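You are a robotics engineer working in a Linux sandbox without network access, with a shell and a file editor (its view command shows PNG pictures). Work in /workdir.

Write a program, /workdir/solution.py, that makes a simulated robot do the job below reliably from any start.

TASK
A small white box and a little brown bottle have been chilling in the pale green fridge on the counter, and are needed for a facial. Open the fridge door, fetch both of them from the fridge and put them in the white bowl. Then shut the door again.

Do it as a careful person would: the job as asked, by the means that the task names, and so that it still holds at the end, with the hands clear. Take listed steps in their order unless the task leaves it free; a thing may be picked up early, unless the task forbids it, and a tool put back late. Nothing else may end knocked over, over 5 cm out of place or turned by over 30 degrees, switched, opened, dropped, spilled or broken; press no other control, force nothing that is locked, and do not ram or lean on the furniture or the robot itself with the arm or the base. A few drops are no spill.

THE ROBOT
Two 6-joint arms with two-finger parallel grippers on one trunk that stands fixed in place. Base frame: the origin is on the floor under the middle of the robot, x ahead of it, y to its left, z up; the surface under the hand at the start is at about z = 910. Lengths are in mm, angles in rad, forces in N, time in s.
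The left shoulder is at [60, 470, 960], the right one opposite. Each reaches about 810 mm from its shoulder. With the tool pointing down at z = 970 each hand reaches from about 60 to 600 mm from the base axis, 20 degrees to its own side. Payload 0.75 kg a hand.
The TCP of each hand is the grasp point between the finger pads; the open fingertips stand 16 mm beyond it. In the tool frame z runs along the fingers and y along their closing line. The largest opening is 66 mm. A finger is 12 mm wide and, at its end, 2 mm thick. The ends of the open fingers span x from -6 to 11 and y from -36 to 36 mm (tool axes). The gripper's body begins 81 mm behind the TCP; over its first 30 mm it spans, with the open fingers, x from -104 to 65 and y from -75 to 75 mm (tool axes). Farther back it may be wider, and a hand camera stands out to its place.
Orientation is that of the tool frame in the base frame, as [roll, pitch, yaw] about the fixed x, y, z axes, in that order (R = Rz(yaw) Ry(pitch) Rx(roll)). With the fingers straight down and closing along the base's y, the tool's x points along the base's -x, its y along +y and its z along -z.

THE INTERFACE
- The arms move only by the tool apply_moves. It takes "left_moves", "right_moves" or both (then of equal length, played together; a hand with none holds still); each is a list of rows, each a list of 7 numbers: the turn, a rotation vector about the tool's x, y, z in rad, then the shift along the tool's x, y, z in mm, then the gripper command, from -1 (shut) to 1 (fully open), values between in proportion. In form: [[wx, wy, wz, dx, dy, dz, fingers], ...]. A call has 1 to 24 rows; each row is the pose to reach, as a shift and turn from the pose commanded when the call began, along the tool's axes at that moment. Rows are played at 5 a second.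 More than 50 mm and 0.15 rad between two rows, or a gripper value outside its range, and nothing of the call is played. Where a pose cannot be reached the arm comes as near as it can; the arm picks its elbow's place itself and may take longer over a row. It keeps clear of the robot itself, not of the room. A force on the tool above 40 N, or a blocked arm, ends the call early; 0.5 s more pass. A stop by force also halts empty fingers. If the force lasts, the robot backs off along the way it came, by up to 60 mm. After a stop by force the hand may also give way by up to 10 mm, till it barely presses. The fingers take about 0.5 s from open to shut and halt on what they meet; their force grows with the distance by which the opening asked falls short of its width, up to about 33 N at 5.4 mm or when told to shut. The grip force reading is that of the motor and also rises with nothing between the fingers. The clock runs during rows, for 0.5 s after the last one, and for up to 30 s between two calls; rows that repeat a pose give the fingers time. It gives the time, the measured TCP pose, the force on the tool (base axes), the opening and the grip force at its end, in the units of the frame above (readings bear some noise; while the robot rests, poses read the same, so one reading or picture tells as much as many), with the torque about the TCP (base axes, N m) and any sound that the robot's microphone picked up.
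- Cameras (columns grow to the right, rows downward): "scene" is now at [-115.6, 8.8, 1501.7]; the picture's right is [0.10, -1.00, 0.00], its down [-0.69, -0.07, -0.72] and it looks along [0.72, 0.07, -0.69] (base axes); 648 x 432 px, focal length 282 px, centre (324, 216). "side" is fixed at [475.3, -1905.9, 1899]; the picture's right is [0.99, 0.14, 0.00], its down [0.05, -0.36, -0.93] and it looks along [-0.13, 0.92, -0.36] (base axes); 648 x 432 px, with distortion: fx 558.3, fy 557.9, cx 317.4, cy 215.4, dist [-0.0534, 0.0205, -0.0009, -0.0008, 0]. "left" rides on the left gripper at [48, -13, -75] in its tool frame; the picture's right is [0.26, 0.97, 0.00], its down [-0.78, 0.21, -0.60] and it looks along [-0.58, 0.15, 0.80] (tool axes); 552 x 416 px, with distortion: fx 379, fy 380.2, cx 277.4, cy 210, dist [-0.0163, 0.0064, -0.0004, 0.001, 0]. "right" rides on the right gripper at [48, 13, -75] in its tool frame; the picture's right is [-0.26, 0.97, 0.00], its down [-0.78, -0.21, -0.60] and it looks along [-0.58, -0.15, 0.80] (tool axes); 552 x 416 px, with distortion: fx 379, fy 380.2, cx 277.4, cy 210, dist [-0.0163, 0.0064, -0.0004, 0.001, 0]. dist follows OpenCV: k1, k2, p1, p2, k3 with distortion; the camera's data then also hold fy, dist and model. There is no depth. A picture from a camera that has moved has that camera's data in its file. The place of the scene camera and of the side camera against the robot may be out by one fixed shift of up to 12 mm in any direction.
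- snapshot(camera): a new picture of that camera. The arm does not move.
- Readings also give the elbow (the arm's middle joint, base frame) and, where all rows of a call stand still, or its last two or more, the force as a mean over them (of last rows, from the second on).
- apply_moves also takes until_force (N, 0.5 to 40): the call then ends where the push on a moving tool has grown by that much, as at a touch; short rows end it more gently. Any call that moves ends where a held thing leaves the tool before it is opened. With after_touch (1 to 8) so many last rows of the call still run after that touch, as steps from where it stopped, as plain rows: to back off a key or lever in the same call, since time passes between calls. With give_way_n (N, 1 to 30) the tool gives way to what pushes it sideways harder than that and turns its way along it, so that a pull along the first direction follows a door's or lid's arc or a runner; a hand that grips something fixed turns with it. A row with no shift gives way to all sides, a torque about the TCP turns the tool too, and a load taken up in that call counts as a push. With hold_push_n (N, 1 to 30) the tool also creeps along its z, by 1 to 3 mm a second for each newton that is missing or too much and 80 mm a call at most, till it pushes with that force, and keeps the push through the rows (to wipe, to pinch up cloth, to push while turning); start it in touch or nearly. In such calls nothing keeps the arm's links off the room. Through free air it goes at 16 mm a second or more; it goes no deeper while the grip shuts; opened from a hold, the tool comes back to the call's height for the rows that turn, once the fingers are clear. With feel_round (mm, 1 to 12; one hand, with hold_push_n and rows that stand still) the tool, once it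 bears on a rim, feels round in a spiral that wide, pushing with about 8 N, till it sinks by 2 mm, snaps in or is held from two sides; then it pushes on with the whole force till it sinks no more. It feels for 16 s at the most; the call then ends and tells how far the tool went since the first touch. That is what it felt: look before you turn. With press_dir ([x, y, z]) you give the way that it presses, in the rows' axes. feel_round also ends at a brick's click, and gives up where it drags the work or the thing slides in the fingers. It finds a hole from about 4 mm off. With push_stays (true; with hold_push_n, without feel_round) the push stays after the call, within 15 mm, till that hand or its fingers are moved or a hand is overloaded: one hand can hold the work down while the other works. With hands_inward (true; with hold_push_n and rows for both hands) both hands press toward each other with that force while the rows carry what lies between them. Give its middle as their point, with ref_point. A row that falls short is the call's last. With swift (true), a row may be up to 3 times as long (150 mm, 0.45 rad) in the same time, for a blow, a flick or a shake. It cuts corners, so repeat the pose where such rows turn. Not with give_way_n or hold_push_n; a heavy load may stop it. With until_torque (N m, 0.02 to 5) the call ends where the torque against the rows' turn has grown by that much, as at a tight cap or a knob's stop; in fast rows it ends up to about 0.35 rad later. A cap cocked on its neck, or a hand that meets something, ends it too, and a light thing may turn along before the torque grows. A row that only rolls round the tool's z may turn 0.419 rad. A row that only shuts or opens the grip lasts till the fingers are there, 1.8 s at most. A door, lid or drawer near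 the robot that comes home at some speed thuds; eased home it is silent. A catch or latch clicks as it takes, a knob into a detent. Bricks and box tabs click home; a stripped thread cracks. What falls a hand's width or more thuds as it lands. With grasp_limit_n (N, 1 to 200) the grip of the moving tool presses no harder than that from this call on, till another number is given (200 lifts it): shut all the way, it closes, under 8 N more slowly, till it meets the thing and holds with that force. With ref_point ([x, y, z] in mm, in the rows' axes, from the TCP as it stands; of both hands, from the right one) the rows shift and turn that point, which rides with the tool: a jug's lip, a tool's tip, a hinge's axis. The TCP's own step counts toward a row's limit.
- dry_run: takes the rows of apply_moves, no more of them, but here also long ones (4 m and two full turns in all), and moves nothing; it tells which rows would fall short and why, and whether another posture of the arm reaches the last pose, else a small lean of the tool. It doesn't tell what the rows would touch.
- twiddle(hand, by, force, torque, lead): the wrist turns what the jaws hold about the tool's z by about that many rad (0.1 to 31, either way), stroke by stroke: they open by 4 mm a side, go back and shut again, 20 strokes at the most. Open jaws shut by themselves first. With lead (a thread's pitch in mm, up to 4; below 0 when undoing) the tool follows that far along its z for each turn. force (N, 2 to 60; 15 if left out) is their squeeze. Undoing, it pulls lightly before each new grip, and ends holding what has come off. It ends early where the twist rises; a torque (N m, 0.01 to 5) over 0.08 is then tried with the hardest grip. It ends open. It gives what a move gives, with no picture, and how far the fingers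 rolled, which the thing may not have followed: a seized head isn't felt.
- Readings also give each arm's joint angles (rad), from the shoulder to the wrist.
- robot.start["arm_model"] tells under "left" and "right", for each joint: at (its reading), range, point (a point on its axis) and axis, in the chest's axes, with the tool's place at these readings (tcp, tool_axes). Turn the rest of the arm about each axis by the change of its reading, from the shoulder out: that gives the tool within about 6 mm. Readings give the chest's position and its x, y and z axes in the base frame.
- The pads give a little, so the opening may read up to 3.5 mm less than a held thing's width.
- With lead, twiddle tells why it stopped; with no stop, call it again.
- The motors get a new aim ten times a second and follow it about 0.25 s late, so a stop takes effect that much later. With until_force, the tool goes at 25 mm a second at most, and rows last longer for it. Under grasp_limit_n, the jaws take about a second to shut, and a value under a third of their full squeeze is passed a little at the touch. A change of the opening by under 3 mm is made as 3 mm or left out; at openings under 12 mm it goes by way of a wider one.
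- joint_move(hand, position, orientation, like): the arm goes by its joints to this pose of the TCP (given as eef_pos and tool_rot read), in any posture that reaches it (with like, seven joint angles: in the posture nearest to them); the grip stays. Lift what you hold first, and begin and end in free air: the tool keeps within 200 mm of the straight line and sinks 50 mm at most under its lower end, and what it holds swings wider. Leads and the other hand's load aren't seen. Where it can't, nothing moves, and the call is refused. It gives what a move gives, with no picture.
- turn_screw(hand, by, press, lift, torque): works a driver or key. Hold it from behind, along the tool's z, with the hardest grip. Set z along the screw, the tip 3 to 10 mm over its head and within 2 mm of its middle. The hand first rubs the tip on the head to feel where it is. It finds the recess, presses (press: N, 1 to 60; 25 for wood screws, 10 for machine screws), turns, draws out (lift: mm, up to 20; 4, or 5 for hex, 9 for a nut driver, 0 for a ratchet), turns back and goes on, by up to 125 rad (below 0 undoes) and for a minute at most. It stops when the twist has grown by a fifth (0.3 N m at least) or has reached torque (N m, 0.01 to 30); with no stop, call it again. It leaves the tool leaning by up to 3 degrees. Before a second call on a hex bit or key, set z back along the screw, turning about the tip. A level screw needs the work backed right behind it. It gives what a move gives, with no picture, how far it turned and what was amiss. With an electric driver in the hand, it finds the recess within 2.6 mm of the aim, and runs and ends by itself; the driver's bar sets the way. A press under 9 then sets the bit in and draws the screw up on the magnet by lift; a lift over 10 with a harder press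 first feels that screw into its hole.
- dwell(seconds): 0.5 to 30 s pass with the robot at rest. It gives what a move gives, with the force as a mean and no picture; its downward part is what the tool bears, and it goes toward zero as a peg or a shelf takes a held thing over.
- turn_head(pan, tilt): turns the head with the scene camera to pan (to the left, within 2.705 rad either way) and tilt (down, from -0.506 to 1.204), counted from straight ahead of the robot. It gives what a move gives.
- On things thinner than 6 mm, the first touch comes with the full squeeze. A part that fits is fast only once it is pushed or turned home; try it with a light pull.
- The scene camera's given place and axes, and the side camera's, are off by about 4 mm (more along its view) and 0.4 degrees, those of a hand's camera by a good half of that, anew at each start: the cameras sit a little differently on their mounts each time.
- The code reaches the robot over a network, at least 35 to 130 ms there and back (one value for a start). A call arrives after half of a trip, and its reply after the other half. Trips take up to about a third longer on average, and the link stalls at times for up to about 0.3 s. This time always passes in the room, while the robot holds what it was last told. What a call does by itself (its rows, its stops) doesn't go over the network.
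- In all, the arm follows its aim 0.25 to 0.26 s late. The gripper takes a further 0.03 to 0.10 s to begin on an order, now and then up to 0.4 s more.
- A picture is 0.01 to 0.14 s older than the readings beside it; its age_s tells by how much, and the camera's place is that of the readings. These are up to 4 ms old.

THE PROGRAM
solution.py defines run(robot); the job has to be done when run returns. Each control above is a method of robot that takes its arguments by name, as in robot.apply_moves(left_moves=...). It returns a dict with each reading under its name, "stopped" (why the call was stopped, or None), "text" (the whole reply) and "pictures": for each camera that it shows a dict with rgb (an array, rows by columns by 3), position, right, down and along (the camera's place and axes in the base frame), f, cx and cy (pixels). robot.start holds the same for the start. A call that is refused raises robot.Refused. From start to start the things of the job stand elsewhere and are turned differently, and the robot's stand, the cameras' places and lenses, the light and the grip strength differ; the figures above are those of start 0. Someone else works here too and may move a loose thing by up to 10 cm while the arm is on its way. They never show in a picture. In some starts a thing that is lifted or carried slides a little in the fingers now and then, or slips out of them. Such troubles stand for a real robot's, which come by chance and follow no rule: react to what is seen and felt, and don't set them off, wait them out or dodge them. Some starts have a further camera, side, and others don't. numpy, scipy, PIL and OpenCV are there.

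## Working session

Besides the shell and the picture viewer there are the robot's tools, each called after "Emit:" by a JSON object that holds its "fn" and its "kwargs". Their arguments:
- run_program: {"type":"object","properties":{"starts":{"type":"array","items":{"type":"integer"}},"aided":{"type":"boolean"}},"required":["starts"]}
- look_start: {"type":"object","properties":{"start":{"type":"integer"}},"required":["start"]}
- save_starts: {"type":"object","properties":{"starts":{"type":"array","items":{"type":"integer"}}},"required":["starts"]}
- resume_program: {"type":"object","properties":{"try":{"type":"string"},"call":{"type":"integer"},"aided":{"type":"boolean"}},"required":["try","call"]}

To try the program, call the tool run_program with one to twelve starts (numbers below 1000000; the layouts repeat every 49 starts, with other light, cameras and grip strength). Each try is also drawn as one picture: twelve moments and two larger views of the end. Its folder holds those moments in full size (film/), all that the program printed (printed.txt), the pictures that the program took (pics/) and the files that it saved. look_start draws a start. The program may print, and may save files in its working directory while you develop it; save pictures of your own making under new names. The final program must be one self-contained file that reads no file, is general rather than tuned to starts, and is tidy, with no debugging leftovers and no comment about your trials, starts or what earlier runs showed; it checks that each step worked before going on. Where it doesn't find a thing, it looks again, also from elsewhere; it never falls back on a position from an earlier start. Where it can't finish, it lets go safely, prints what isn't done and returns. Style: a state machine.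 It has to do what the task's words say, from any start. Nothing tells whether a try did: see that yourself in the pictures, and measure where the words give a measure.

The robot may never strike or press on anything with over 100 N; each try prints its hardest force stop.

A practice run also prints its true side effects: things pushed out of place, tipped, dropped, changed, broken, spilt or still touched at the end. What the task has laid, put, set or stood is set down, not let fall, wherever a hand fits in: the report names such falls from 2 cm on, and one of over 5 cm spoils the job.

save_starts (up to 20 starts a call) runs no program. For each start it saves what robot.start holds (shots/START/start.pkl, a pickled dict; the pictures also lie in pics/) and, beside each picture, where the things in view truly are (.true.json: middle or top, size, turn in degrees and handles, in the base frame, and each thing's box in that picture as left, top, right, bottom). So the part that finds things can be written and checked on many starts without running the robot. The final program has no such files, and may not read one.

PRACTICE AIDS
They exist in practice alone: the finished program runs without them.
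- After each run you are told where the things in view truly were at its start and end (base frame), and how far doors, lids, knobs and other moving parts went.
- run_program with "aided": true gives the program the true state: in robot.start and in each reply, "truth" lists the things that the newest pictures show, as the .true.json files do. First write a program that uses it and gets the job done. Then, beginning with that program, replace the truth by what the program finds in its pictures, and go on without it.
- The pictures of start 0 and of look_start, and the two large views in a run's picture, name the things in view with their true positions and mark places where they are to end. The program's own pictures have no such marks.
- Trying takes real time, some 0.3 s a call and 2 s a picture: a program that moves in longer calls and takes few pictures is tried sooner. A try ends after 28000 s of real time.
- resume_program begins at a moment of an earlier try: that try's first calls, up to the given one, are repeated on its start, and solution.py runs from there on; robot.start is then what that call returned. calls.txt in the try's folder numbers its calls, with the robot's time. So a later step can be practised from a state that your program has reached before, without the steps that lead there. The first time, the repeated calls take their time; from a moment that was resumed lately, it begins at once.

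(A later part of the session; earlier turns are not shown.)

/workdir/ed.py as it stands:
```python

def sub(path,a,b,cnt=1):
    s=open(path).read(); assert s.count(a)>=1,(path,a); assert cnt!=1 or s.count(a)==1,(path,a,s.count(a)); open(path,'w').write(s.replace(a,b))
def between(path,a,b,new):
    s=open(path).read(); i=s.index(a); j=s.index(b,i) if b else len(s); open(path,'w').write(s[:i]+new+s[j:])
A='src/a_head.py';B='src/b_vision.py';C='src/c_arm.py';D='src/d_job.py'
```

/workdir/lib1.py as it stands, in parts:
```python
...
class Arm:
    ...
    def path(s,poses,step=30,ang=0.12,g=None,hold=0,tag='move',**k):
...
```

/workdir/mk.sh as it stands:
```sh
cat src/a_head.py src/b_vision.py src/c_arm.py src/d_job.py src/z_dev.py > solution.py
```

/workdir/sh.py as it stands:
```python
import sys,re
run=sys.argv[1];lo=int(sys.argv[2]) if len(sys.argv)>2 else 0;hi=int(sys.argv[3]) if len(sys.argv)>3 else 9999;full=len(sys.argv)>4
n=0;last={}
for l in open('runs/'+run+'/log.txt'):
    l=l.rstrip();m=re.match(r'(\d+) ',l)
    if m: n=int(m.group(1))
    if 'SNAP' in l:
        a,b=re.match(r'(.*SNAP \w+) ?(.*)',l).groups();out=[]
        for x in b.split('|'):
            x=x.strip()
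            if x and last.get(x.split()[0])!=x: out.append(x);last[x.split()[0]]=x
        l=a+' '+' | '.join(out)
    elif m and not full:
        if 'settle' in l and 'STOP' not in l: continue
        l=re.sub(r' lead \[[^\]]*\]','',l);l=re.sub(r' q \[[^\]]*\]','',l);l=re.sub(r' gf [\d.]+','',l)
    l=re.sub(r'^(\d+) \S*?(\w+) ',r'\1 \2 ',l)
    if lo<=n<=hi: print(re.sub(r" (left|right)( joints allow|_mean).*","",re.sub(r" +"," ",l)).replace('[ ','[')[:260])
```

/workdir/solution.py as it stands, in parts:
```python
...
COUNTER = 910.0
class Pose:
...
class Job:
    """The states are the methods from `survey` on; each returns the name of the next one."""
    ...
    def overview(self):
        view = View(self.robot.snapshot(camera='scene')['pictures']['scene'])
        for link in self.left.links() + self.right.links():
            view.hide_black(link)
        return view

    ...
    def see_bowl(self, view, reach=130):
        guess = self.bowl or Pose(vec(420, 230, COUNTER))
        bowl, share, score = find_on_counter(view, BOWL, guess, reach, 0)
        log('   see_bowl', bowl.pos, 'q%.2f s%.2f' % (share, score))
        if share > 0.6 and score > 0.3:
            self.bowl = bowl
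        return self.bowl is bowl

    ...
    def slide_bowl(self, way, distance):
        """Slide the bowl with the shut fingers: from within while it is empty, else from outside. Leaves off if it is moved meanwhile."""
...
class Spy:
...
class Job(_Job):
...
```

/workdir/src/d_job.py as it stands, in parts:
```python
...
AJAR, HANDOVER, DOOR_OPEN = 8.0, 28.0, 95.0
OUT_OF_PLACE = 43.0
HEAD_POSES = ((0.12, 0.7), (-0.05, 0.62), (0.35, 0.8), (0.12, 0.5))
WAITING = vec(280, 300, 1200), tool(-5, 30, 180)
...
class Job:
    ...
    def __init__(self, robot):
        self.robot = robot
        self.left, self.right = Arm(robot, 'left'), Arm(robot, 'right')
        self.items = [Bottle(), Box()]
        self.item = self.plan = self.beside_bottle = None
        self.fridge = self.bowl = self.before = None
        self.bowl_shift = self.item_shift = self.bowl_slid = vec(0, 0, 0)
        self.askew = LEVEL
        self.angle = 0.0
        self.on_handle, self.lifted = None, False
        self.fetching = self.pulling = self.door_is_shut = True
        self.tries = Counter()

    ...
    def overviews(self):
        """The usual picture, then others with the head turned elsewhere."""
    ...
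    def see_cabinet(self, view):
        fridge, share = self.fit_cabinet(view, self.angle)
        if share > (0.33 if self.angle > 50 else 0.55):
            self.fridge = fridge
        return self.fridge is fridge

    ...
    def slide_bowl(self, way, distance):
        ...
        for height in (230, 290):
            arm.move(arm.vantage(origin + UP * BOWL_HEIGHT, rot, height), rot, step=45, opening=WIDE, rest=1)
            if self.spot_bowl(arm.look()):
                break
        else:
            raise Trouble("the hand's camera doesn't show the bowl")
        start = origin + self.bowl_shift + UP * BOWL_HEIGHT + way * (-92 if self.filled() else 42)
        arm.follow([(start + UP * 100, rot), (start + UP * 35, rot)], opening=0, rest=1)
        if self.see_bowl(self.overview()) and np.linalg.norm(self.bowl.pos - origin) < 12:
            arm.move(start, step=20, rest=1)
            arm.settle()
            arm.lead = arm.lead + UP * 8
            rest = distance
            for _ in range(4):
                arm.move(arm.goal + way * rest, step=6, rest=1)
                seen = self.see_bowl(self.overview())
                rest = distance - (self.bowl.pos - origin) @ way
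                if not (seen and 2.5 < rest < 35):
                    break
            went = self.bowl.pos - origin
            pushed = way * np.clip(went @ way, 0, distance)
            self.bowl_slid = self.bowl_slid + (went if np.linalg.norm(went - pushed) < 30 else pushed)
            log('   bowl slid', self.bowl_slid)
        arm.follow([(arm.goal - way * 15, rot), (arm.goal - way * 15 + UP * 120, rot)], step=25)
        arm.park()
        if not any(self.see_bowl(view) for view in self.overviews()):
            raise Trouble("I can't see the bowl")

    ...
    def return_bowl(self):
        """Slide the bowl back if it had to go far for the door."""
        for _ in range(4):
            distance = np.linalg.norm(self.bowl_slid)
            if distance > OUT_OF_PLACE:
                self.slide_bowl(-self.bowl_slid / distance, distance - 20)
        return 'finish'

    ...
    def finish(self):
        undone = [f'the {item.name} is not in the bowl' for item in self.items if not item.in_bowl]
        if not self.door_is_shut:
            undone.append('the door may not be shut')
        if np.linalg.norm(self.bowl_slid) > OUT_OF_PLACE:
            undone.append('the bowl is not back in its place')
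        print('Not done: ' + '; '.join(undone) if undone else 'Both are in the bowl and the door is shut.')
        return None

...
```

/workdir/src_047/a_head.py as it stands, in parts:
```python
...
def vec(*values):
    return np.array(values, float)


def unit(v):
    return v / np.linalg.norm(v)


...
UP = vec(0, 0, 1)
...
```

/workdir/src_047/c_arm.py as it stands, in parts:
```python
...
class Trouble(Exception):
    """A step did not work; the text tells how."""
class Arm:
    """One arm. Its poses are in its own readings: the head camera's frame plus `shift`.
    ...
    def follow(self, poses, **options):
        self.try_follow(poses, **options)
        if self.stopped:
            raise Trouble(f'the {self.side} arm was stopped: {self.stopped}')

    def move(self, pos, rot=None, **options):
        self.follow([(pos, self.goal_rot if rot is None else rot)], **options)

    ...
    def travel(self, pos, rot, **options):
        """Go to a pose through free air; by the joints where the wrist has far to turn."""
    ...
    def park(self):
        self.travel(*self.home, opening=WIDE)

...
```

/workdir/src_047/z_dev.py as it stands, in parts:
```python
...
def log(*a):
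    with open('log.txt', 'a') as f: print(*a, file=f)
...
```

```bash
cd /workdir && sed -n '17,20p;278,281p' runs/047_start15/calls.txt | cut -c1-140; cat src/a_head.py src/b_vision.py src/c_arm.py > solution.py && cat >> solution.py <<'EOF'

def run(robot):
    arm = Arm(robot, 'left')
    if arm.pos[2] < 1000:
        arm.opening = 0
        way = unit(vec(24, -30, 0))
        arm.move(arm.goal + way * 36, step=6, rest=2)
        arm.follow([(arm.goal - way * 15, arm.goal_rot), (arm.goal - way * 15 + UP * 120, arm.goal_rot)], step=25)
        arm.park()
    robot.dwell(seconds=1)
EOF
```

```text
17 23.6 s apply_moves
18 23.6 s snapshot
19 24.4 s apply_moves
20 27.5 s apply_moves
278 338.6 s apply_moves
279 338.6 s snapshot
280 340.5 s apply_moves
281 342.3 s joint_move
```

Emit:
{"fn": "resume_program", "kwargs": {"try": "047_start15", "call": 18, "aided": true}}

```text
start 15: the program ran to its end; ended at 25 s after 1 calls; force stops 0; side effects: none; picture: runs/048_start15/film.png
truly, at the start (base frame, mm): skincare fridge door middle [513.0, -49.0, 1070.0], turned to 0.0 degrees (shut 0.0, open 115.0); manicure soak bowl middle [378.0, 132.0, 938.0], turned 133.0 degrees; coconut oil bottle middle [480.0, 510.0, 979.0], turned -90.0 degrees; cooling globe middle [450.0, 410.0, 972.0], turned 90.0 degrees; almond oil bottle middle [480.0, 610.0, 979.0], turned -90.0 degrees; cooling globe middle [570.0, 410.0, 972.0], turned 90.0 degrees; teal wax pot middle [450.0, 730.0, 954.0], turned 90.0 degrees; skincare fridge power switch middle [580.0, -189.0, 960.0], turned to -10.0 degrees (shut -10.0, open 10.0); jade roller stone middle [600.0, 295.0, 921.0], turned to 1.6 degrees (shut 0.0, open 360.0); skincare fridge middle [670.0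, -50.0, 1065.0], turned -90.0 degrees; massage oil warmer power switch middle [676.0, 555.0, 945.0], turned to -10.0 degrees (shut -10.0, open 10.0)
truly, at the end (base frame, mm): skincare fridge door middle [513.0, -49.0, 1070.0], turned to 0.0 degrees (shut 0.0, open 115.0); manicure soak bowl middle [368.0, 50.0, 938.0], turned 133.0 degrees; cooling globe middle [450.0, 410.0, 972.0], turned 90.0 degrees; coconut oil bottle middle [480.0, 510.0, 979.0], turned -90.0 degrees; almond oil bottle middle [480.0, 610.0, 979.0], turned -90.0 degrees; cooling globe middle [570.0, 410.0, 972.0], turned 90.0 degrees; teal wax pot middle [450.0, 730.0, 954.0], turned 90.0 degrees
truly, parts that move: skincare fridge door turns from 0 (shut) to 115 (open) degrees: 0 at the start, 0 to 0 on the way, 0 at the end; skincare fridge power switch turns from -10 (shut) to 10 (open) degrees: -10 at the start, -10 to -10 on the way, -10 at the end; jade roller stone turns from 0 (shut) to 360 (open) degrees: 1.6 at the start, 1.6 to 1.6 on the way, 1.6 at the end; massage oil warmer power switch turns from -10 (shut) to 10 (open) degrees: -10 at the start, -10 to -10 on the way, -10 at the end
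```

Emit:
{"fn": "resume_program", "kwargs": {"try": "047_start15", "call": 279, "aided": true}}

```text
start 15: the program ran to its end; ended at 347 s after 4 calls; force stops 0; side effects: eye gel box on the floor; picture: runs/049_start15/film.png
truly, at the start (base frame, mm): skincare fridge door middle [513.0, -49.0, 1070.0], turned to 0.0 degrees (shut 0.0, open 115.0); manicure soak bowl middle [378.0, 132.0, 938.0], turned 133.0 degrees; coconut oil bottle middle [480.0, 510.0, 979.0], turned -90.0 degrees; cooling globe middle [450.0, 410.0, 972.0], turned 90.0 degrees; almond oil bottle middle [480.0, 610.0, 979.0], turned -90.0 degrees; cooling globe middle [570.0, 410.0, 972.0], turned 90.0 degrees; teal wax pot middle [450.0, 730.0, 954.0], turned 90.0 degrees; skincare fridge power switch middle [580.0, -189.0, 960.0], turned to -10.0 degrees (shut -10.0, open 10.0); jade roller stone middle [600.0, 295.0, 921.0], turned to 1.6 degrees (shut 0.0, open 360.0); skincare fridge middle [670.0, -50.0, 1065.0], turned -90.0 degrees; massage oil warmer power switch middle [676.0, 555.0, 945.0], turned to -10.0 degrees (shut -10.0, open 10.0)
truly, at the end (base frame, mm): skincare fridge door middle [510.0, -48.0, 1070.0], turned to 0.0 degrees (shut 0.0, open 115.0); lavender oil bottle middle [381.0, 43.0, 961.0], turned -92.0 degrees; manicure soak bowl middle [368.0, 51.0, 938.0], turned 135.0 degrees; cooling globe middle [450.0, 410.0, 972.0], turned 90.0 degrees; coconut oil bottle middle [480.0, 510.0, 979.0], turned -90.0 degrees; almond oil bottle middle [480.0, 610.0, 979.0], turned -90.0 degrees; cooling globe middle [570.0, 410.0, 972.0], turned 90.0 degrees; teal wax pot middle [450.0, 730.0, 954.0], turned 90.0 degrees
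truly, parts that move: skincare fridge door turns from 0 (shut) to 115 (open) degrees: 0 at the start, 0 to 95.9 on the way, 0 at the end; skincare fridge power switch turns from -10 (shut) to 10 (open) degrees: -10 at the start, -10 to -10 on the way, -10 at the end; jade roller stone turns from 0 (shut) to 360 (open) degrees: 1.6 at the start, 1.6 to 1.6 on the way, 1.6 at the end; massage oil warmer power switch turns from -10 (shut) to 10 (open) degrees: -10 at the start, -10 to -10 on the way, -10 at the end; third warming counter cupboard door turns from 0 (shut) to 94 (open) degrees: 0 at the start, 0 to 0 on the way, 0 at the end
```

View /workdir/runs/049_start15/film.png

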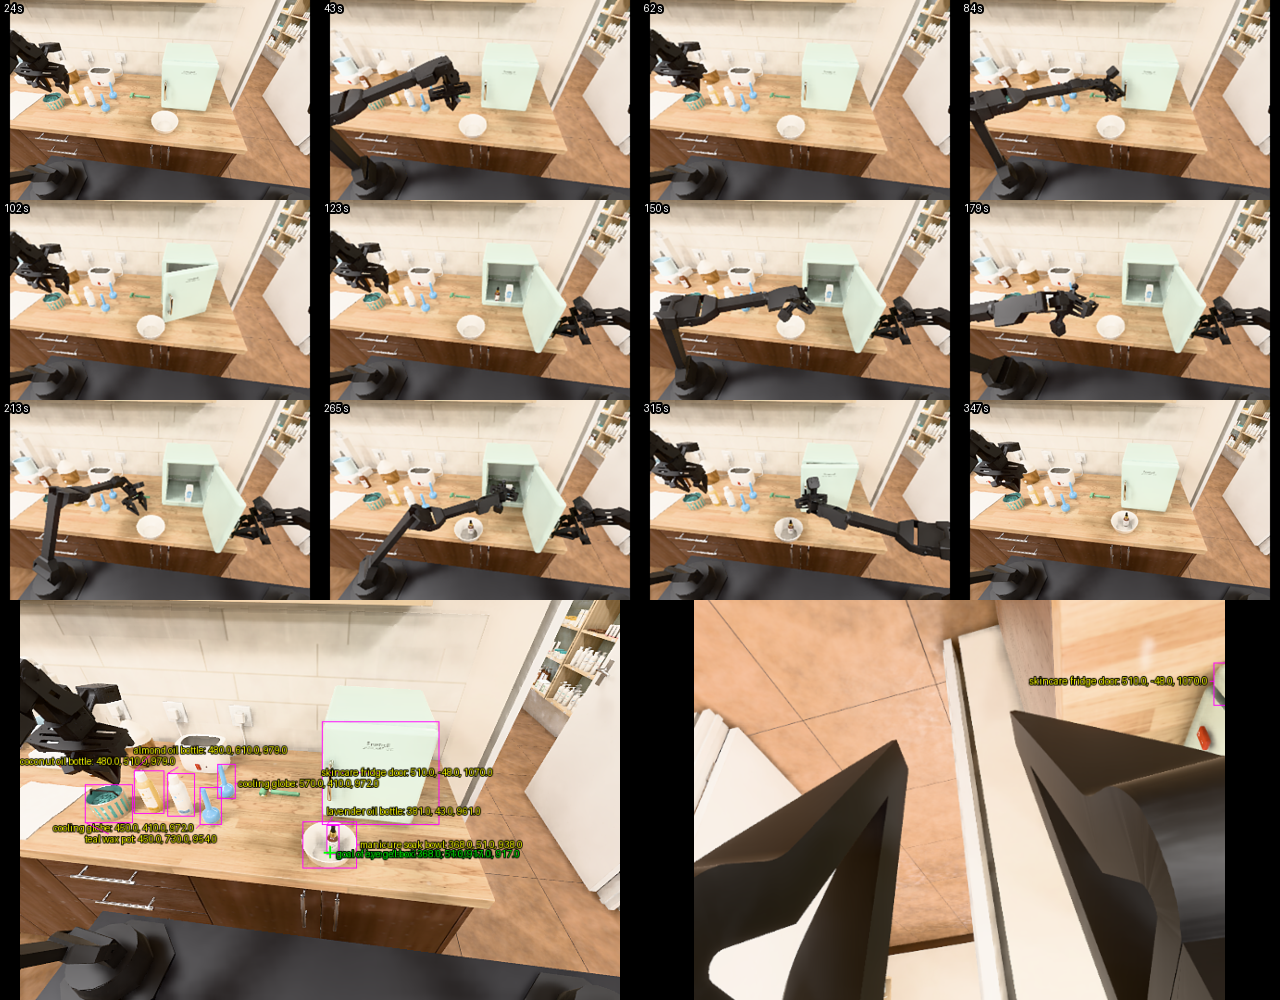

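```bash
cd /workdir && tail -6 runs/049_start15/calls.txt; ls runs/049_start15/film; python3 sh.py 047_start15 269 281 full | cut -c1-220
```

```text
278 339.8 s apply_moves
279 339.9 s snapshot
280 342.1 s apply_moves
281 343.9 s apply_moves
282 345.7 s joint_move
283 347.2 s dwell
00_24s.png
01_43s.png
02_62s.png
03_84s.png
04_102s.png
05_123s.png
06_150s.png
07_179s.png
08_213s.png
09_265s.png
10_315s.png
11_347s.png
269 travel l t326 at [260.2 449.7 1202.2] err [0.2 -0.3 2.2] lead [0. 0. 4.] F [-1.6 0.1 -1.2] w 65.6 gf 0.1 q [0.14, -0.56, 0.0, 1.61, -0.04, 1.84, 0.12]
270 slide_bowl l t328 at [246.1 47.9 1065.8] err [2.6 0.9 -1.3] lead [0. 0. 4.] F [-7.6 22.7 -12.2] w 65.6 gf 0.0 q [1.19, 0.4, 0.0, 0.99, -0.09, 1.78, 1.78]
271 look SNAP left 
 spot_bowl [-1.9 0.7 1.7] [0. 0.2 -0. ] q0.84
272 slide_bowl l t332 at [254.2 195.2 1002.2] err [-1. 0.3 -0.5] lead [0. 0. 4.] F [3.7 -5.3 3.5] w 27.5 gf 0.0 q [1.01, -0.04, 0.0, 1.82, -0.09, 1.38, 1.62]
273 overview SNAP scene 
 see_bowl [308.6 117.8 910. ] q0.97 s0.58
274 slide_bowl l t333 at [254.2 195.1 971.6] err [-1. 0.2 3.9] lead [0. 0. 4.] F [0.4 -0.5 4.1] w 0.0 gf 25.4 q [1.01, -0.03, 0.0, 1.91, -0.09, 1.27, 1.64]
275 settle l t334 at [254.9 194.3 968.7] err [-0.3 -0.6 1. ] lead [0.8 -0.2 0.9] F [1.4 -3.7 6.5] w 0.0 gf 26.2 q [1.01, -0.02, 0.0, 1.91, -0.09, 1.26, 1.63]
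276 slide_bowl l t337 at [284.8 150.6 971.6] err [-2.5 2.5 3.9] lead [0.8 -0.2 8.9] F [-11.3 15.7 -2.5] w 0.0 gf 25.5 q [1.0, 0.15, 0.0, 1.68, -0.09, 1.33, 1.62]
277 overview SNAP scene bowl [333, 94, 938] 132.0 | bottle [352, 80, 961] -96.0 | box [316, 96, 966] 85.0
 see_bowl [330.7 87.1 910. ] q0.90 s0.40
278 slide_bowl l t339 at [294.7 135.4 973. ] err [-3.3 2.9 5.3] lead [0.8 -0.2 8.9] F [-12.2 14.9 -2.2] w 0.0 gf 25.4 q [1.0, 0.21, 0.0, 1.6, -0.09, 1.36, 1.62]
279 overview SNAP scene bowl [344, 80, 938] 133.0 | bottle [363, 66, 961] -95.0 | box [327, 81, 966] 85.0
 see_bowl [341.7 73.3 910. ] q0.83 s0.41
 bowl slid [-11.1 18.2 0. ]
280 slide_bowl l t340 at [289.9 142.8 1080.7] err [0.4 -2.1 -7. ] lead [0.8 -0.2 8.9] F [-4. 5.5 -9.3] w 0.0 gf 25.7 q [1.0, 0.17, 0.0, 1.29, -0.09, 1.73, 1.59]
281 joint_move l t342 at [264.7 449.1 1201.7] err [-24.8 304.2 114. ] lead [0. 0. 4.] F [8.2 -3.4 10.5] w 0.0 gf 25.7 q [0.14, -0.55, 0.0, 1.6, -0.04, 1.84, 0.12]
```

View /workdir/runs/049_start15/film/10_315s.png

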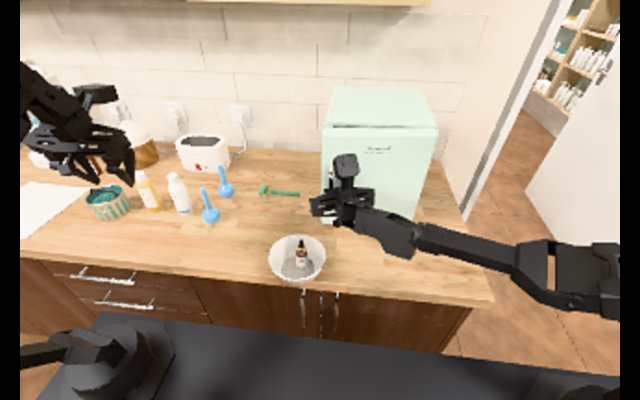

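```bash
cd /workdir && sh mk.sh && cat >> solution.py <<'EOF'

def run(robot):
    spy = Spy(robot)
    job = Job(spy)
    job.bowl = Pose(vec(368, 45, COUNTER))
    job.see_bowl(job.overview())
    job.slide_bowl(unit(vec(-1, 0, 0)), 40)
EOF
```

```text
(no output)
```

Emit:
{"fn": "resume_program", "kwargs": {"try": "047_start15", "call": 18, "aided": true}}

```text
start 15: the program ran to its end; ended at 41 s after 14 calls; force stops 0; side effects: none; picture: runs/050_start15/film.png
truly, at the start (base frame, mm): skincare fridge door middle [513.0, -49.0, 1070.0], turned to 0.0 degrees (shut 0.0, open 115.0); manicure soak bowl middle [378.0, 132.0, 938.0], turned 133.0 degrees; coconut oil bottle middle [480.0, 510.0, 979.0], turned -90.0 degrees; cooling globe middle [450.0, 410.0, 972.0], turned 90.0 degrees; almond oil bottle middle [480.0, 610.0, 979.0], turned -90.0 degrees; cooling globe middle [570.0, 410.0, 972.0], turned 90.0 degrees; teal wax pot middle [450.0, 730.0, 954.0], turned 90.0 degrees; skincare fridge power switch middle [580.0, -189.0, 960.0], turned to -10.0 degrees (shut -10.0, open 10.0); jade roller stone middle [600.0, 295.0, 921.0], turned to 1.6 degrees (shut 0.0, open 360.0); skincare fridge middle [670.0, -50.0, 1065.0], turned -90.0 degrees; massage oil warmer power switch middle [676.0, 555.0, 945.0], turned to -10.0 degrees (shut -10.0, open 10.0)
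truly, at the end (base frame, mm): skincare fridge door middle [513.0, -49.0, 1070.0], turned to 0.0 degrees (shut 0.0, open 115.0); manicure soak bowl middle [343.0, 49.0, 938.0], turned 132.0 degrees; cooling globe middle [450.0, 410.0, 972.0], turned 90.0 degrees; coconut oil bottle middle [480.0, 510.0, 979.0], turned -90.0 degrees; almond oil bottle middle [480.0, 610.0, 979.0], turned -90.0 degrees; cooling globe middle [570.0, 410.0, 972.0], turned 90.0 degrees; teal wax pot middle [450.0, 730.0, 954.0], turned 90.0 degrees
truly, parts that move: skincare fridge door turns from 0 (shut) to 115 (open) degrees: 0 at the start, 0 to 0 on the way, 0 at the end; skincare fridge power switch turns from -10 (shut) to 10 (open) degrees: -10 at the start, -10 to -10 on the way, -10 at the end; jade roller stone turns from 0 (shut) to 360 (open) degrees: 1.6 at the start, 1.6 to 1.6 on the way, 1.6 at the end; massage oil warmer power switch turns from -10 (shut) to 10 (open) degrees: -10 at the start, -10 to -10 on the way, -10 at the end
```

```bash
cd /workdir && python3 sh.py 050_start15 | cut -c1-150; sh mk.sh && cat >> solution.py <<'EOF'

def run(robot):
    spy = Spy(robot)
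    job = Job(spy)
    job.bowl = Pose(vec(368, 45, COUNTER))
    job.see_bowl(job.overview())
    origin = job.bowl.pos
    way = unit(vec(-24, 30, 0))
    for _ in range(3):
        rest = 43 - (job.bowl.pos - origin) @ way
        if rest > 4:
            job.slide_bowl(way, rest)
EOF
```

```text
1 overview SNAP scene door [513, -49, 1070] 0.0 | bowl [368, 50, 938] 133.0
 see_bowl [367.9 45.1 910. ] q1.00 s0.70
2 travel l t24 at [259.9 451.3 1202.1] err [-0.1 1.3 2.1] F [4.7 -2.4 4.6] w 65.6
3 slide_bowl l t28 at [344.2 143. 1069.7] err [-2.2 3.3 2.6] F [-11.7 14.9 -10.8] w 65.6
4 look SNAP left fridge [670, -50, 1065] -90.0
 spot_bowl [-2.8 8.8 3.5] [-0. 0.1 0. ] q0.96
5 slide_bowl l t30 at [322. 56.2 1003.9] err [-1. 2.3 -0.6] F [7.1 -11.2 6.7] w 0.0
6 overview SNAP scene 
 see_bowl [367.3 45. 910. ] q1.00 s0.60
7 slide_bowl l t32 at [322.3 56.6 972.9] err [-0.7 2.7 3.4] F [4.1 -6.5 6.4] w 0.0
10 slide_bowl l t36 at [287.3 53.3 962.6] err [4.3 -0.6 -6.9] F [12.3 -20.1 3. ] w 0.0
11 overview SNAP scene bowl [343, 49, 938] 132.0
 see_bowl [341. 44.2 910. ] q0.59 s0.34
 bowl slid [-0.6 -0.1 0. ]
12 slide_bowl l t38 at [296.8 54.1 1094.8] err [-1.2 0.2 5.3] F [-13.3 22.4 -14.8] w 0.0
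13 travel l t41 at [260.8 452.7 1199. ] err [0.8 2.7 -1. ] F [1.3 -0.5 -9.8] w 65.9
14 overview SNAP scene 
 see_bowl [342.4 43.7 910. ] q1.00 s0.70
```

Emit:
{"fn": "resume_program", "kwargs": {"try": "047_start15", "call": 18, "aided": true}}

```text
start 15: the program ran to its end; ended at 41 s after 16 calls; force stops 0; side effects: soak bowl was pushed out of place; picture: runs/051_start15/film.png
truly, at the start (base frame, mm): skincare fridge door middle [513.0, -49.0, 1070.0], turned to 0.0 degrees (shut 0.0, open 115.0); manicure soak bowl middle [378.0, 132.0, 938.0], turned 133.0 degrees; coconut oil bottle middle [480.0, 510.0, 979.0], turned -90.0 degrees; cooling globe middle [450.0, 410.0, 972.0], turned 90.0 degrees; almond oil bottle middle [480.0, 610.0, 979.0], turned -90.0 degrees; cooling globe middle [570.0, 410.0, 972.0], turned 90.0 degrees; teal wax pot middle [450.0, 730.0, 954.0], turned 90.0 degrees; skincare fridge power switch middle [580.0, -189.0, 960.0], turned to -10.0 degrees (shut -10.0, open 10.0); jade roller stone middle [600.0, 295.0, 921.0], turned to 1.6 degrees (shut 0.0, open 360.0); skincare fridge middle [670.0, -50.0, 1065.0], turned -90.0 degrees; massage oil warmer power switch middle [676.0, 555.0, 945.0], turned to -10.0 degrees (shut -10.0, open 10.0)
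truly, at the end (base frame, mm): skincare fridge door middle [513.0, -49.0, 1070.0], turned to 0.0 degrees (shut 0.0, open 115.0); manicure soak bowl middle [341.0, 82.0, 938.0], turned 131.0 degrees; cooling globe middle [450.0, 410.0, 972.0], turned 90.0 degrees; coconut oil bottle middle [480.0, 510.0, 979.0], turned -90.0 degrees; almond oil bottle middle [480.0, 610.0, 979.0], turned -90.0 degrees; cooling globe middle [570.0, 410.0, 972.0], turned 90.0 degrees; teal wax pot middle [450.0, 730.0, 954.0], turned 90.0 degrees
truly, parts that move: skincare fridge door turns from 0 (shut) to 115 (open) degrees: 0 at the start, 0 to 0 on the way, 0 at the end; skincare fridge power switch turns from -10 (shut) to 10 (open) degrees: -10 at the start, -10 to -10 on the way, -10 at the end; jade roller stone turns from 0 (shut) to 360 (open) degrees: 1.6 at the start, 1.6 to 1.6 on the way, 1.6 at the end; massage oil warmer power switch turns from -10 (shut) to 10 (open) degrees: -10 at the start, -10 to -10 on the way, -10 at the end
```

```bash
cd /workdir && cat > /tmp/e.py <<'EOF'
import sys
sys.path.insert(0,'/workdir')
from ed import *
sub(D, "        if self.see_bowl(self.overview()) and np.linalg.norm(self.bowl.pos - origin) < 12:\n",
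       "        still_there = self.see_bowl(self.overview()) and np.linalg.norm(self.bowl.pos - origin) < 12\n        if still_there:\n")
blk = """            went = self.bowl.pos - origin
            pushed = way * np.clip(went @ way, 0, distance)
            self.bowl_slid = self.bowl_slid + (went if np.linalg.norm(went - pushed) < 30 else pushed)
            log('   bowl slid', self.bowl_slid)
"""
sub(D, blk, "")
sub(D, """        arm.park()
        if not any(self.see_bowl(view) for view in self.overviews()):
            raise Trouble("I can't see the bowl")
""", """        arm.park()
        if not any(self.see_bowl(view) for view in self.overviews()):
            raise Trouble("I can't see the bowl")
        if still_there:
""" + blk + '''
    def bowl_out_of_place(self):
        """Whether the bowl has been slid too far to be left so. There is less leeway once it has also moved otherwise."""
        moved_otherwise = np.linalg.norm(self.bowl.pos - self.bowl_slid - self.bowl_at_first) > 15
        return np.linalg.norm(self.bowl_slid) > (22 if moved_otherwise else 43)
''')
sub(D, "OUT_OF_PLACE = 43.0\n", "")
sub(D, "self.fridge = self.bowl = self.before = None", "self.fridge = self.bowl = self.bowl_at_first = self.before = None")
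sub(D, "                self.fridge = fridge\n                self.left.travel(*WAITING)", "                self.fridge, self.bowl_at_first = fridge, self.bowl.pos\n                self.left.travel(*WAITING)")
sub(D, """            distance = np.linalg.norm(self.bowl_slid)
            if distance > OUT_OF_PLACE:
                self.slide_bowl(-self.bowl_slid / distance, distance - 20)
""", """            if self.bowl_out_of_place():
                self.slide_bowl(-unit(self.bowl_slid), np.linalg.norm(self.bowl_slid) - 8)
""")
sub(D, "        if np.linalg.norm(self.bowl_slid) > OUT_OF_PLACE:\n", "        if self.bowl_slid.any() and self.bowl_out_of_place():\n")
EOF
python3 /tmp/e.py && sh mk.sh && python3 -c "import solution"; python3 sh.py 047_start5 | cut -c1-170 | awk '/marks bottle [1-9]/{f=1} f' | grep -v -E "see_bowl|spot_bowl|see_cab|withdraw|travel" | head -78
```

```text
 marks bottle 1482
 in bowl: standing 0.56 lying 0.27 [1. -0.3 -0. ]
== find_item
132 grip l t162 at [360.9 197.8 1060.1] err [-0.2 -3.9 -8.7] F [8.2 -10.5 0.5] w 66.0
135 overview SNAP scene 
 see_in_fridge box [488.4 -72.6 1010.5] s0.57
== pick
 plan box merit 11.9 -15.0 20.0 0.0 room 17 stretch 571
136 pick l t168 at [417.5 -36.7 1067.9] err [-2.4 0.4 -5.4] F [-3.2 1.3 3.3] w 66.0
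139 look SNAP left 
 item [16.1 12.3 -0.8] [-3.5 -0.6 3.3] q0.86
140 pick l t172 at [462.4 -45.3 1060.3] err [0.6 -0.3 0.2] F [-10.2 21. -2.4] w 66.0
141 look SNAP left 
 item [16.8 10.4 -1.5] [-3.2 0.2 3.4] q0.91
142 pick l t173 at [490. -56.1 1049.4] err [0.1 -1.3 0.3] F [-13.1 21.1 -1.9] w 66.0
143 look SNAP left 
 item [16.2 10. -1.9] [-3. 0.6 3.5] q0.86
144 pick l t175 at [513. -62.2 1039.9] err [0.8 -0.5 -0.1] F [-14.1 24. -2.6] w 66.0
145 grip l t178 at [514.2 -63.6 1040.5] err [2. -1.9 0.5] F [-1.8 3.4 1.8] w 39.4
== lift
146 carry l t179 at [513.5 -63.3 1059. ] err [4. -2.3 -11. ] F [0.6 -0.9 -0.4] w 34.5 STOP stopped in row 3 (left hand): the held thing left the tool; the commanded pose 
147 carry l t180 at [513.7 -63.2 1059.8] err [4.2 -2.2 -10.2] F [2.2 -3. -6. ] w 34.5
148 carry l t182 at [495.1 -57.4 1077.3] err [5.5 -2.1 -4.7] F [2.2 -5.1 1.3] w 18.6 STOP stopped in row 2 (left hand): the held thing left the tool; the commanded pose i
!! lift: the box slipped out of the fingers
== find_item
149 grip l t183 at [495. -57.5 1077. ] err [2.8 -0.9 11.5] F [2.9 -3.4 2. ] w 65.5
153 overview SNAP scene box [437, -61, 951] 60.0 115
 see_in_fridge box [476.7 -90.5 1010.5] s0.06
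== search
154 sight_bowl l t190 at [378.8 206.7 1084.6] err [-2.1 2. 14.1] F [-1.1 -1.8 7.8] w 65.5
155 overview SNAP scene box [436, -61, 951] 59.0 115
156 look SNAP left 
 marks box 0
159 overview SNAP scene 
 see_anywhere box False True 697 [424. -52. 926.5] [-0.9 0.5 0. ] s0.54 q0.84
 see_anywhere box False False 913 [416. -48. 962.5] [0. 0. 1.] s0.31 q0.44
 see_anywhere box True True 1978 [484.7 -87.6 974.5] [1. 0.3 0. ] s0.24 q0.37
 see_anywhere box True False 1415 [472.6 -95.4 1010.5] [0. 0. 1.] s0.08 q0.28
== pick
 plan box merit 9.7 0.0 45.0 0.0 room 18 stretch 492
161 joint_move l t197 at [337.5 241.3 1157.7] err [57.5 -58.7 -42.3] F [-6.9 5. -5.5] w 65.5
162 pick l t199 at [332.5 19.6 984.6] err [-2.2 0.6 -0.1] F [0.3 -2.6 6.4] w 65.5
163 look SNAP left 
 item [24.8 4.2 9.1] [8.1 -14.7 -2.1] q0.80
164 pick l t202 at [381.9 -2.6 966.8] err [-3.6 3.9 -6.3] F [-8.6 14.4 -0.1] w 65.5
166 look SNAP left 
 item [22.4 -1.9 9. ] [5.7 -13.3 -4.3] q0.61
!! pick: the box isn't where it seemed to be
== find_item
167 grip l t204 at [385.2 -7.7 973.3] err [-0.3 -1.2 0.2] F [-8.8 15.4 -2.5] w 65.5
170 joint_move l t210 at [281.1 296.2 1199.5] err [-16.3 86.7 19.5] F [5.1 -7.8 7.9] w 65.5
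171 overview SNAP scene 
 see_in_fridge box [476.5 -93.5 1010.5] s0.06
== search
172 sight_bowl l t212 at [380.9 202.3 1074. ] err [-0.7 -1.7 4.1] F [-1.7 -1.9 6.2] w 65.5
173 overview SNAP scene 
174 look SNAP left 
 marks box 0
177 overview SNAP scene 
 see_anywhere box False True 398 [388. -32. 926.5] [-0.9 0.5 0. ] s0.35 q0.70
 see_anywhere box False False 912 [416. -48. 962.5] [0. 0. 1.] s0.32 q0.41
 see_anywhere box True True 1937 [484.6 -87.6 974.5] [1. 0.3 0. ] s0.24 q0.42
 see_anywhere box True False 1361 [472.4 -95.5 1010.5] [0. 0. 1.] s0.08 q0.28
== pick
 plan box merit 10.0 0.0 22.5 0.0 room 18 stretch 524
179 joint_move l t219 at [338.8 240.5 1159. ] err [58.8 -59.5 -41. ] F [-8.7 6.9 -12.2] w 65.5
180 pick l t221 at [323.8 25.1 1010.7] err [-0.6 1. -3.2] F [4.3 -8.1 6.8] w 65.5
183 look SNAP left 
 item [49.2 -13.3 8.4] [10.3 -1.6 -4.1] q0.77
184 pick l t226 at [388.4 -13.7 994.2] err [-1.9 0.3 1.4] F [-15. 22.5 -7.3] w 65.5
185 look SNAP left 
 item [51.8 -23. 5.4] [11.5 1.9 -7.2] q0.60
!! pick: the box isn't where it seemed to be
== find_item
186 grip l t227 at [388.6 -13.8 994.4] err [-1.7 0.2 1.6] F [-12.4 19.3 -7.1] w 65.5
189 joint_move l t233 at [280.2 296.9 1198.9] err [-27. 95.2 18.9] F [3.6 -7.8 8.5] w 65.5
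190 overview SNAP scene 
 see_in_fridge box [476.6 -93.5 1010.5] s0.06
```

```bash
cd /workdir && python3 sh.py 047_start27 | cut -c1-170 | awk '/INJECT/{f=1} f' | grep -E "^==|!!|plan|item \[|votes|pick l|grip l|bottle \[|True [0-9]+ .*q0.[5-9]" | grep -v see_in_fr | head -64
```

```text
82 grip l t101 at [376.2 48.3 1117.3] err [0.6 -4.1 -2.8] F [5.4 -14.4 0.7] w 0.0
!! lift: the bottle slipped out of the fingers
== find_item
84 grip l t104 at [424.5 39.1 1090.4] err [-3.6 0.6 8.3] F [-7. 13.9 -4.8] w 46.5
88 overview SNAP scene bottle [459, -22, 924] 13.0 90
== search
 see_anywhere bottle False True 497 [464. -16. 924.5] [0.3 -1. 0. ] s0.50 q0.86
 see_anywhere bottle True True 773 [672.8 22. 972.5] [0.5 0.9 0. ] s0.11 q0.59
 votes 1.37 [464. -16. 924.5] [0.3 -1. 0. ] False | 1.29 [464. -52. 924.5] [0.5 0.9 0. ] False |
== pick
 plan bottle merit -64.4 -150.0 30.0 15.0 room -4 stretch 499
!! pick: the hand has no room to take the bottle
== find_item
100 grip l t124 at [281.6 297.4 1195.4] err [1.6 -2.6 -4.6] F [2.4 -0.3 -7.3] w 66.0
== search
 see_anywhere bottle False True 299 [468. -84. 924.5] [0.3 1. 0. ] s0.26 q0.57
 see_anywhere bottle True True 801 [656.3 -135.5 972.5] [1. -0.3 0. ] s0.19 q0.62
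 votes 0.97 [468. -84. 924.5] [0.3 1. 0. ] False | 1.17 [460. -56. 924.5] [0.5 -0.9 0. ] False |
== pick
 plan bottle merit -31.2 -150.0 30.0 15.0 room 9 stretch 549
115 pick l t146 at [371.7 -0.1 985.4] err [-2.4 1.3 0.3] F [0.6 -5.3 6.3] w 66.0
 item [-22. 41.2 -2.5] [-6.4 -3.1 -16.6] q0.52
119 pick l t151 at [399.6 21.5 950.5] err [1.7 -2.3 -17.6] F [9.4 -20. -0.3] w 66.0
 item [-11.3 50.1 -1.3] [1.1 -5.1 -10.9] q0.48
123 pick l t155 at [420.4 23.9 956.6] err [-2.4 2. 8.4] F [-10.3 16.3 -3. ] w 52.1
 item [-5.8 47.5 -1.1] [0.7 -4.3 -10.2] q0.47
126 pick l t158 at [443.9 15.1 933.1] err [1.3 2.3 4. ] F [-11.1 18.7 1.4] w 51.8
127 grip l t159 at [444.2 13.5 931.1] err [1.6 0.7 2. ] F [-10.9 16.7 0.5] w 34.7
!! pick: the fingers missed the bottle
== find_item
128 grip l t160 at [447.1 15.8 932.7] err [4.5 3. 3.6] F [-5.3 9.8 3.6] w 50.8
132 overview SNAP scene bottle [457, -39, 924] 17.0 90
== pick
 plan box merit 15.3 -10.0 20.0 0.0 room 17 stretch 573
133 pick l t171 at [417. -33.5 1061.3] err [-1.9 0.9 -4. ] F [-5.4 9.3 1.4] w 65.7
 item [1.9 12.8 -18.8] [-5.8 3.7 4.4] q0.99
137 pick l t174 at [459.9 -37.5 1039.7] err [-0.6 -0.7 -1.8] F [-10.9 20.1 -2.5] w 65.7
 item [5.7 12.8 -15.6] [-6. 4.2 4.7] q0.93
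139 pick l t176 at [492.7 -40.2 1030.8] err [0.4 1.5 -3.5] F [-13. 22.9 -2.6] w 65.7
 item [6.5 10.6 -12. ] [-6. 4.7 4.3] q0.88
142 pick l t178 at [515.9 -49.2 1028.2] err [-0.7 -1.1 -1.1] F [-15.6 25.3 -2.6] w 65.7
143 grip l t181 at [517.2 -50.9 1029.2] err [0.6 -2.8 -0.1] F [-1. 1.8 2.9] w 36.9
== lift
== place
157 grip l t201 at [405.6 244.5 987.1] err [0.8 -1.1 1.7] F [0.8 -1.9 4.3] w 52.4
== find_item
162 grip l t205 at [339.9 261.1 1048. ] err [1.6 1.3 -10.2] F [3.6 0. -8.4] w 66.0
== search
 see_anywhere bottle False True 547 [464. -32. 924.5] [0.3 -1. 0. ] s0.47 q0.83
 votes 1.31 [464. -32. 924.5] [0.3 -1. 0. ] False | 1.22 [460. -68. 924.5] [0.5 0.9 0. ] False |
== pick
 plan bottle merit -63.0 -150.0 30.0 15.0 room -4 stretch 514
178 pick l t228 at [392. 42.9 982.9] err [-3.1 -0.7 -1.1] F [0.6 -4. 7.4] w 66.0
 item [1.3 6.6 -9.6] [4.4 0.7 14.3] q0.59
181 pick l t232 at [417.5 5.3 960. ] err [0.9 2.8 -5.2] F [-8.7 20.1 -3.3] w 66.0
 item [-2.7 4.8 -9.8] [0.2 5.3 12.6] q0.64
184 pick l t234 at [429.9 -3. 940. ] err [-1.8 0.3 -0.9] F [-4.9 7.8 3. ] w 54.2
185 look SNAP left bottle [458, -40, 924] 17.0 90
 item [-0.6 5.3 -7.6] [1.6 -0.9 13.6] q0.57
186 pick l t236 at [444.1 -10.5 931. ] err [-4.5 -3.1 7.5] F [-14.2 19.9 4.9] w 50.5
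187 grip l t239 at [445.4 -10.6 929.8] err [-3.2 -3.2 6.3] F [-14. 19.9 2.7] w 41.9
!! pick: the fingers missed the bottle
== find_item
188 grip l t240 at [447.5 -9.4 931.1] err [-1.1 -2. 7.6] F [-14.3 20.8 3.7] w 51.1
```

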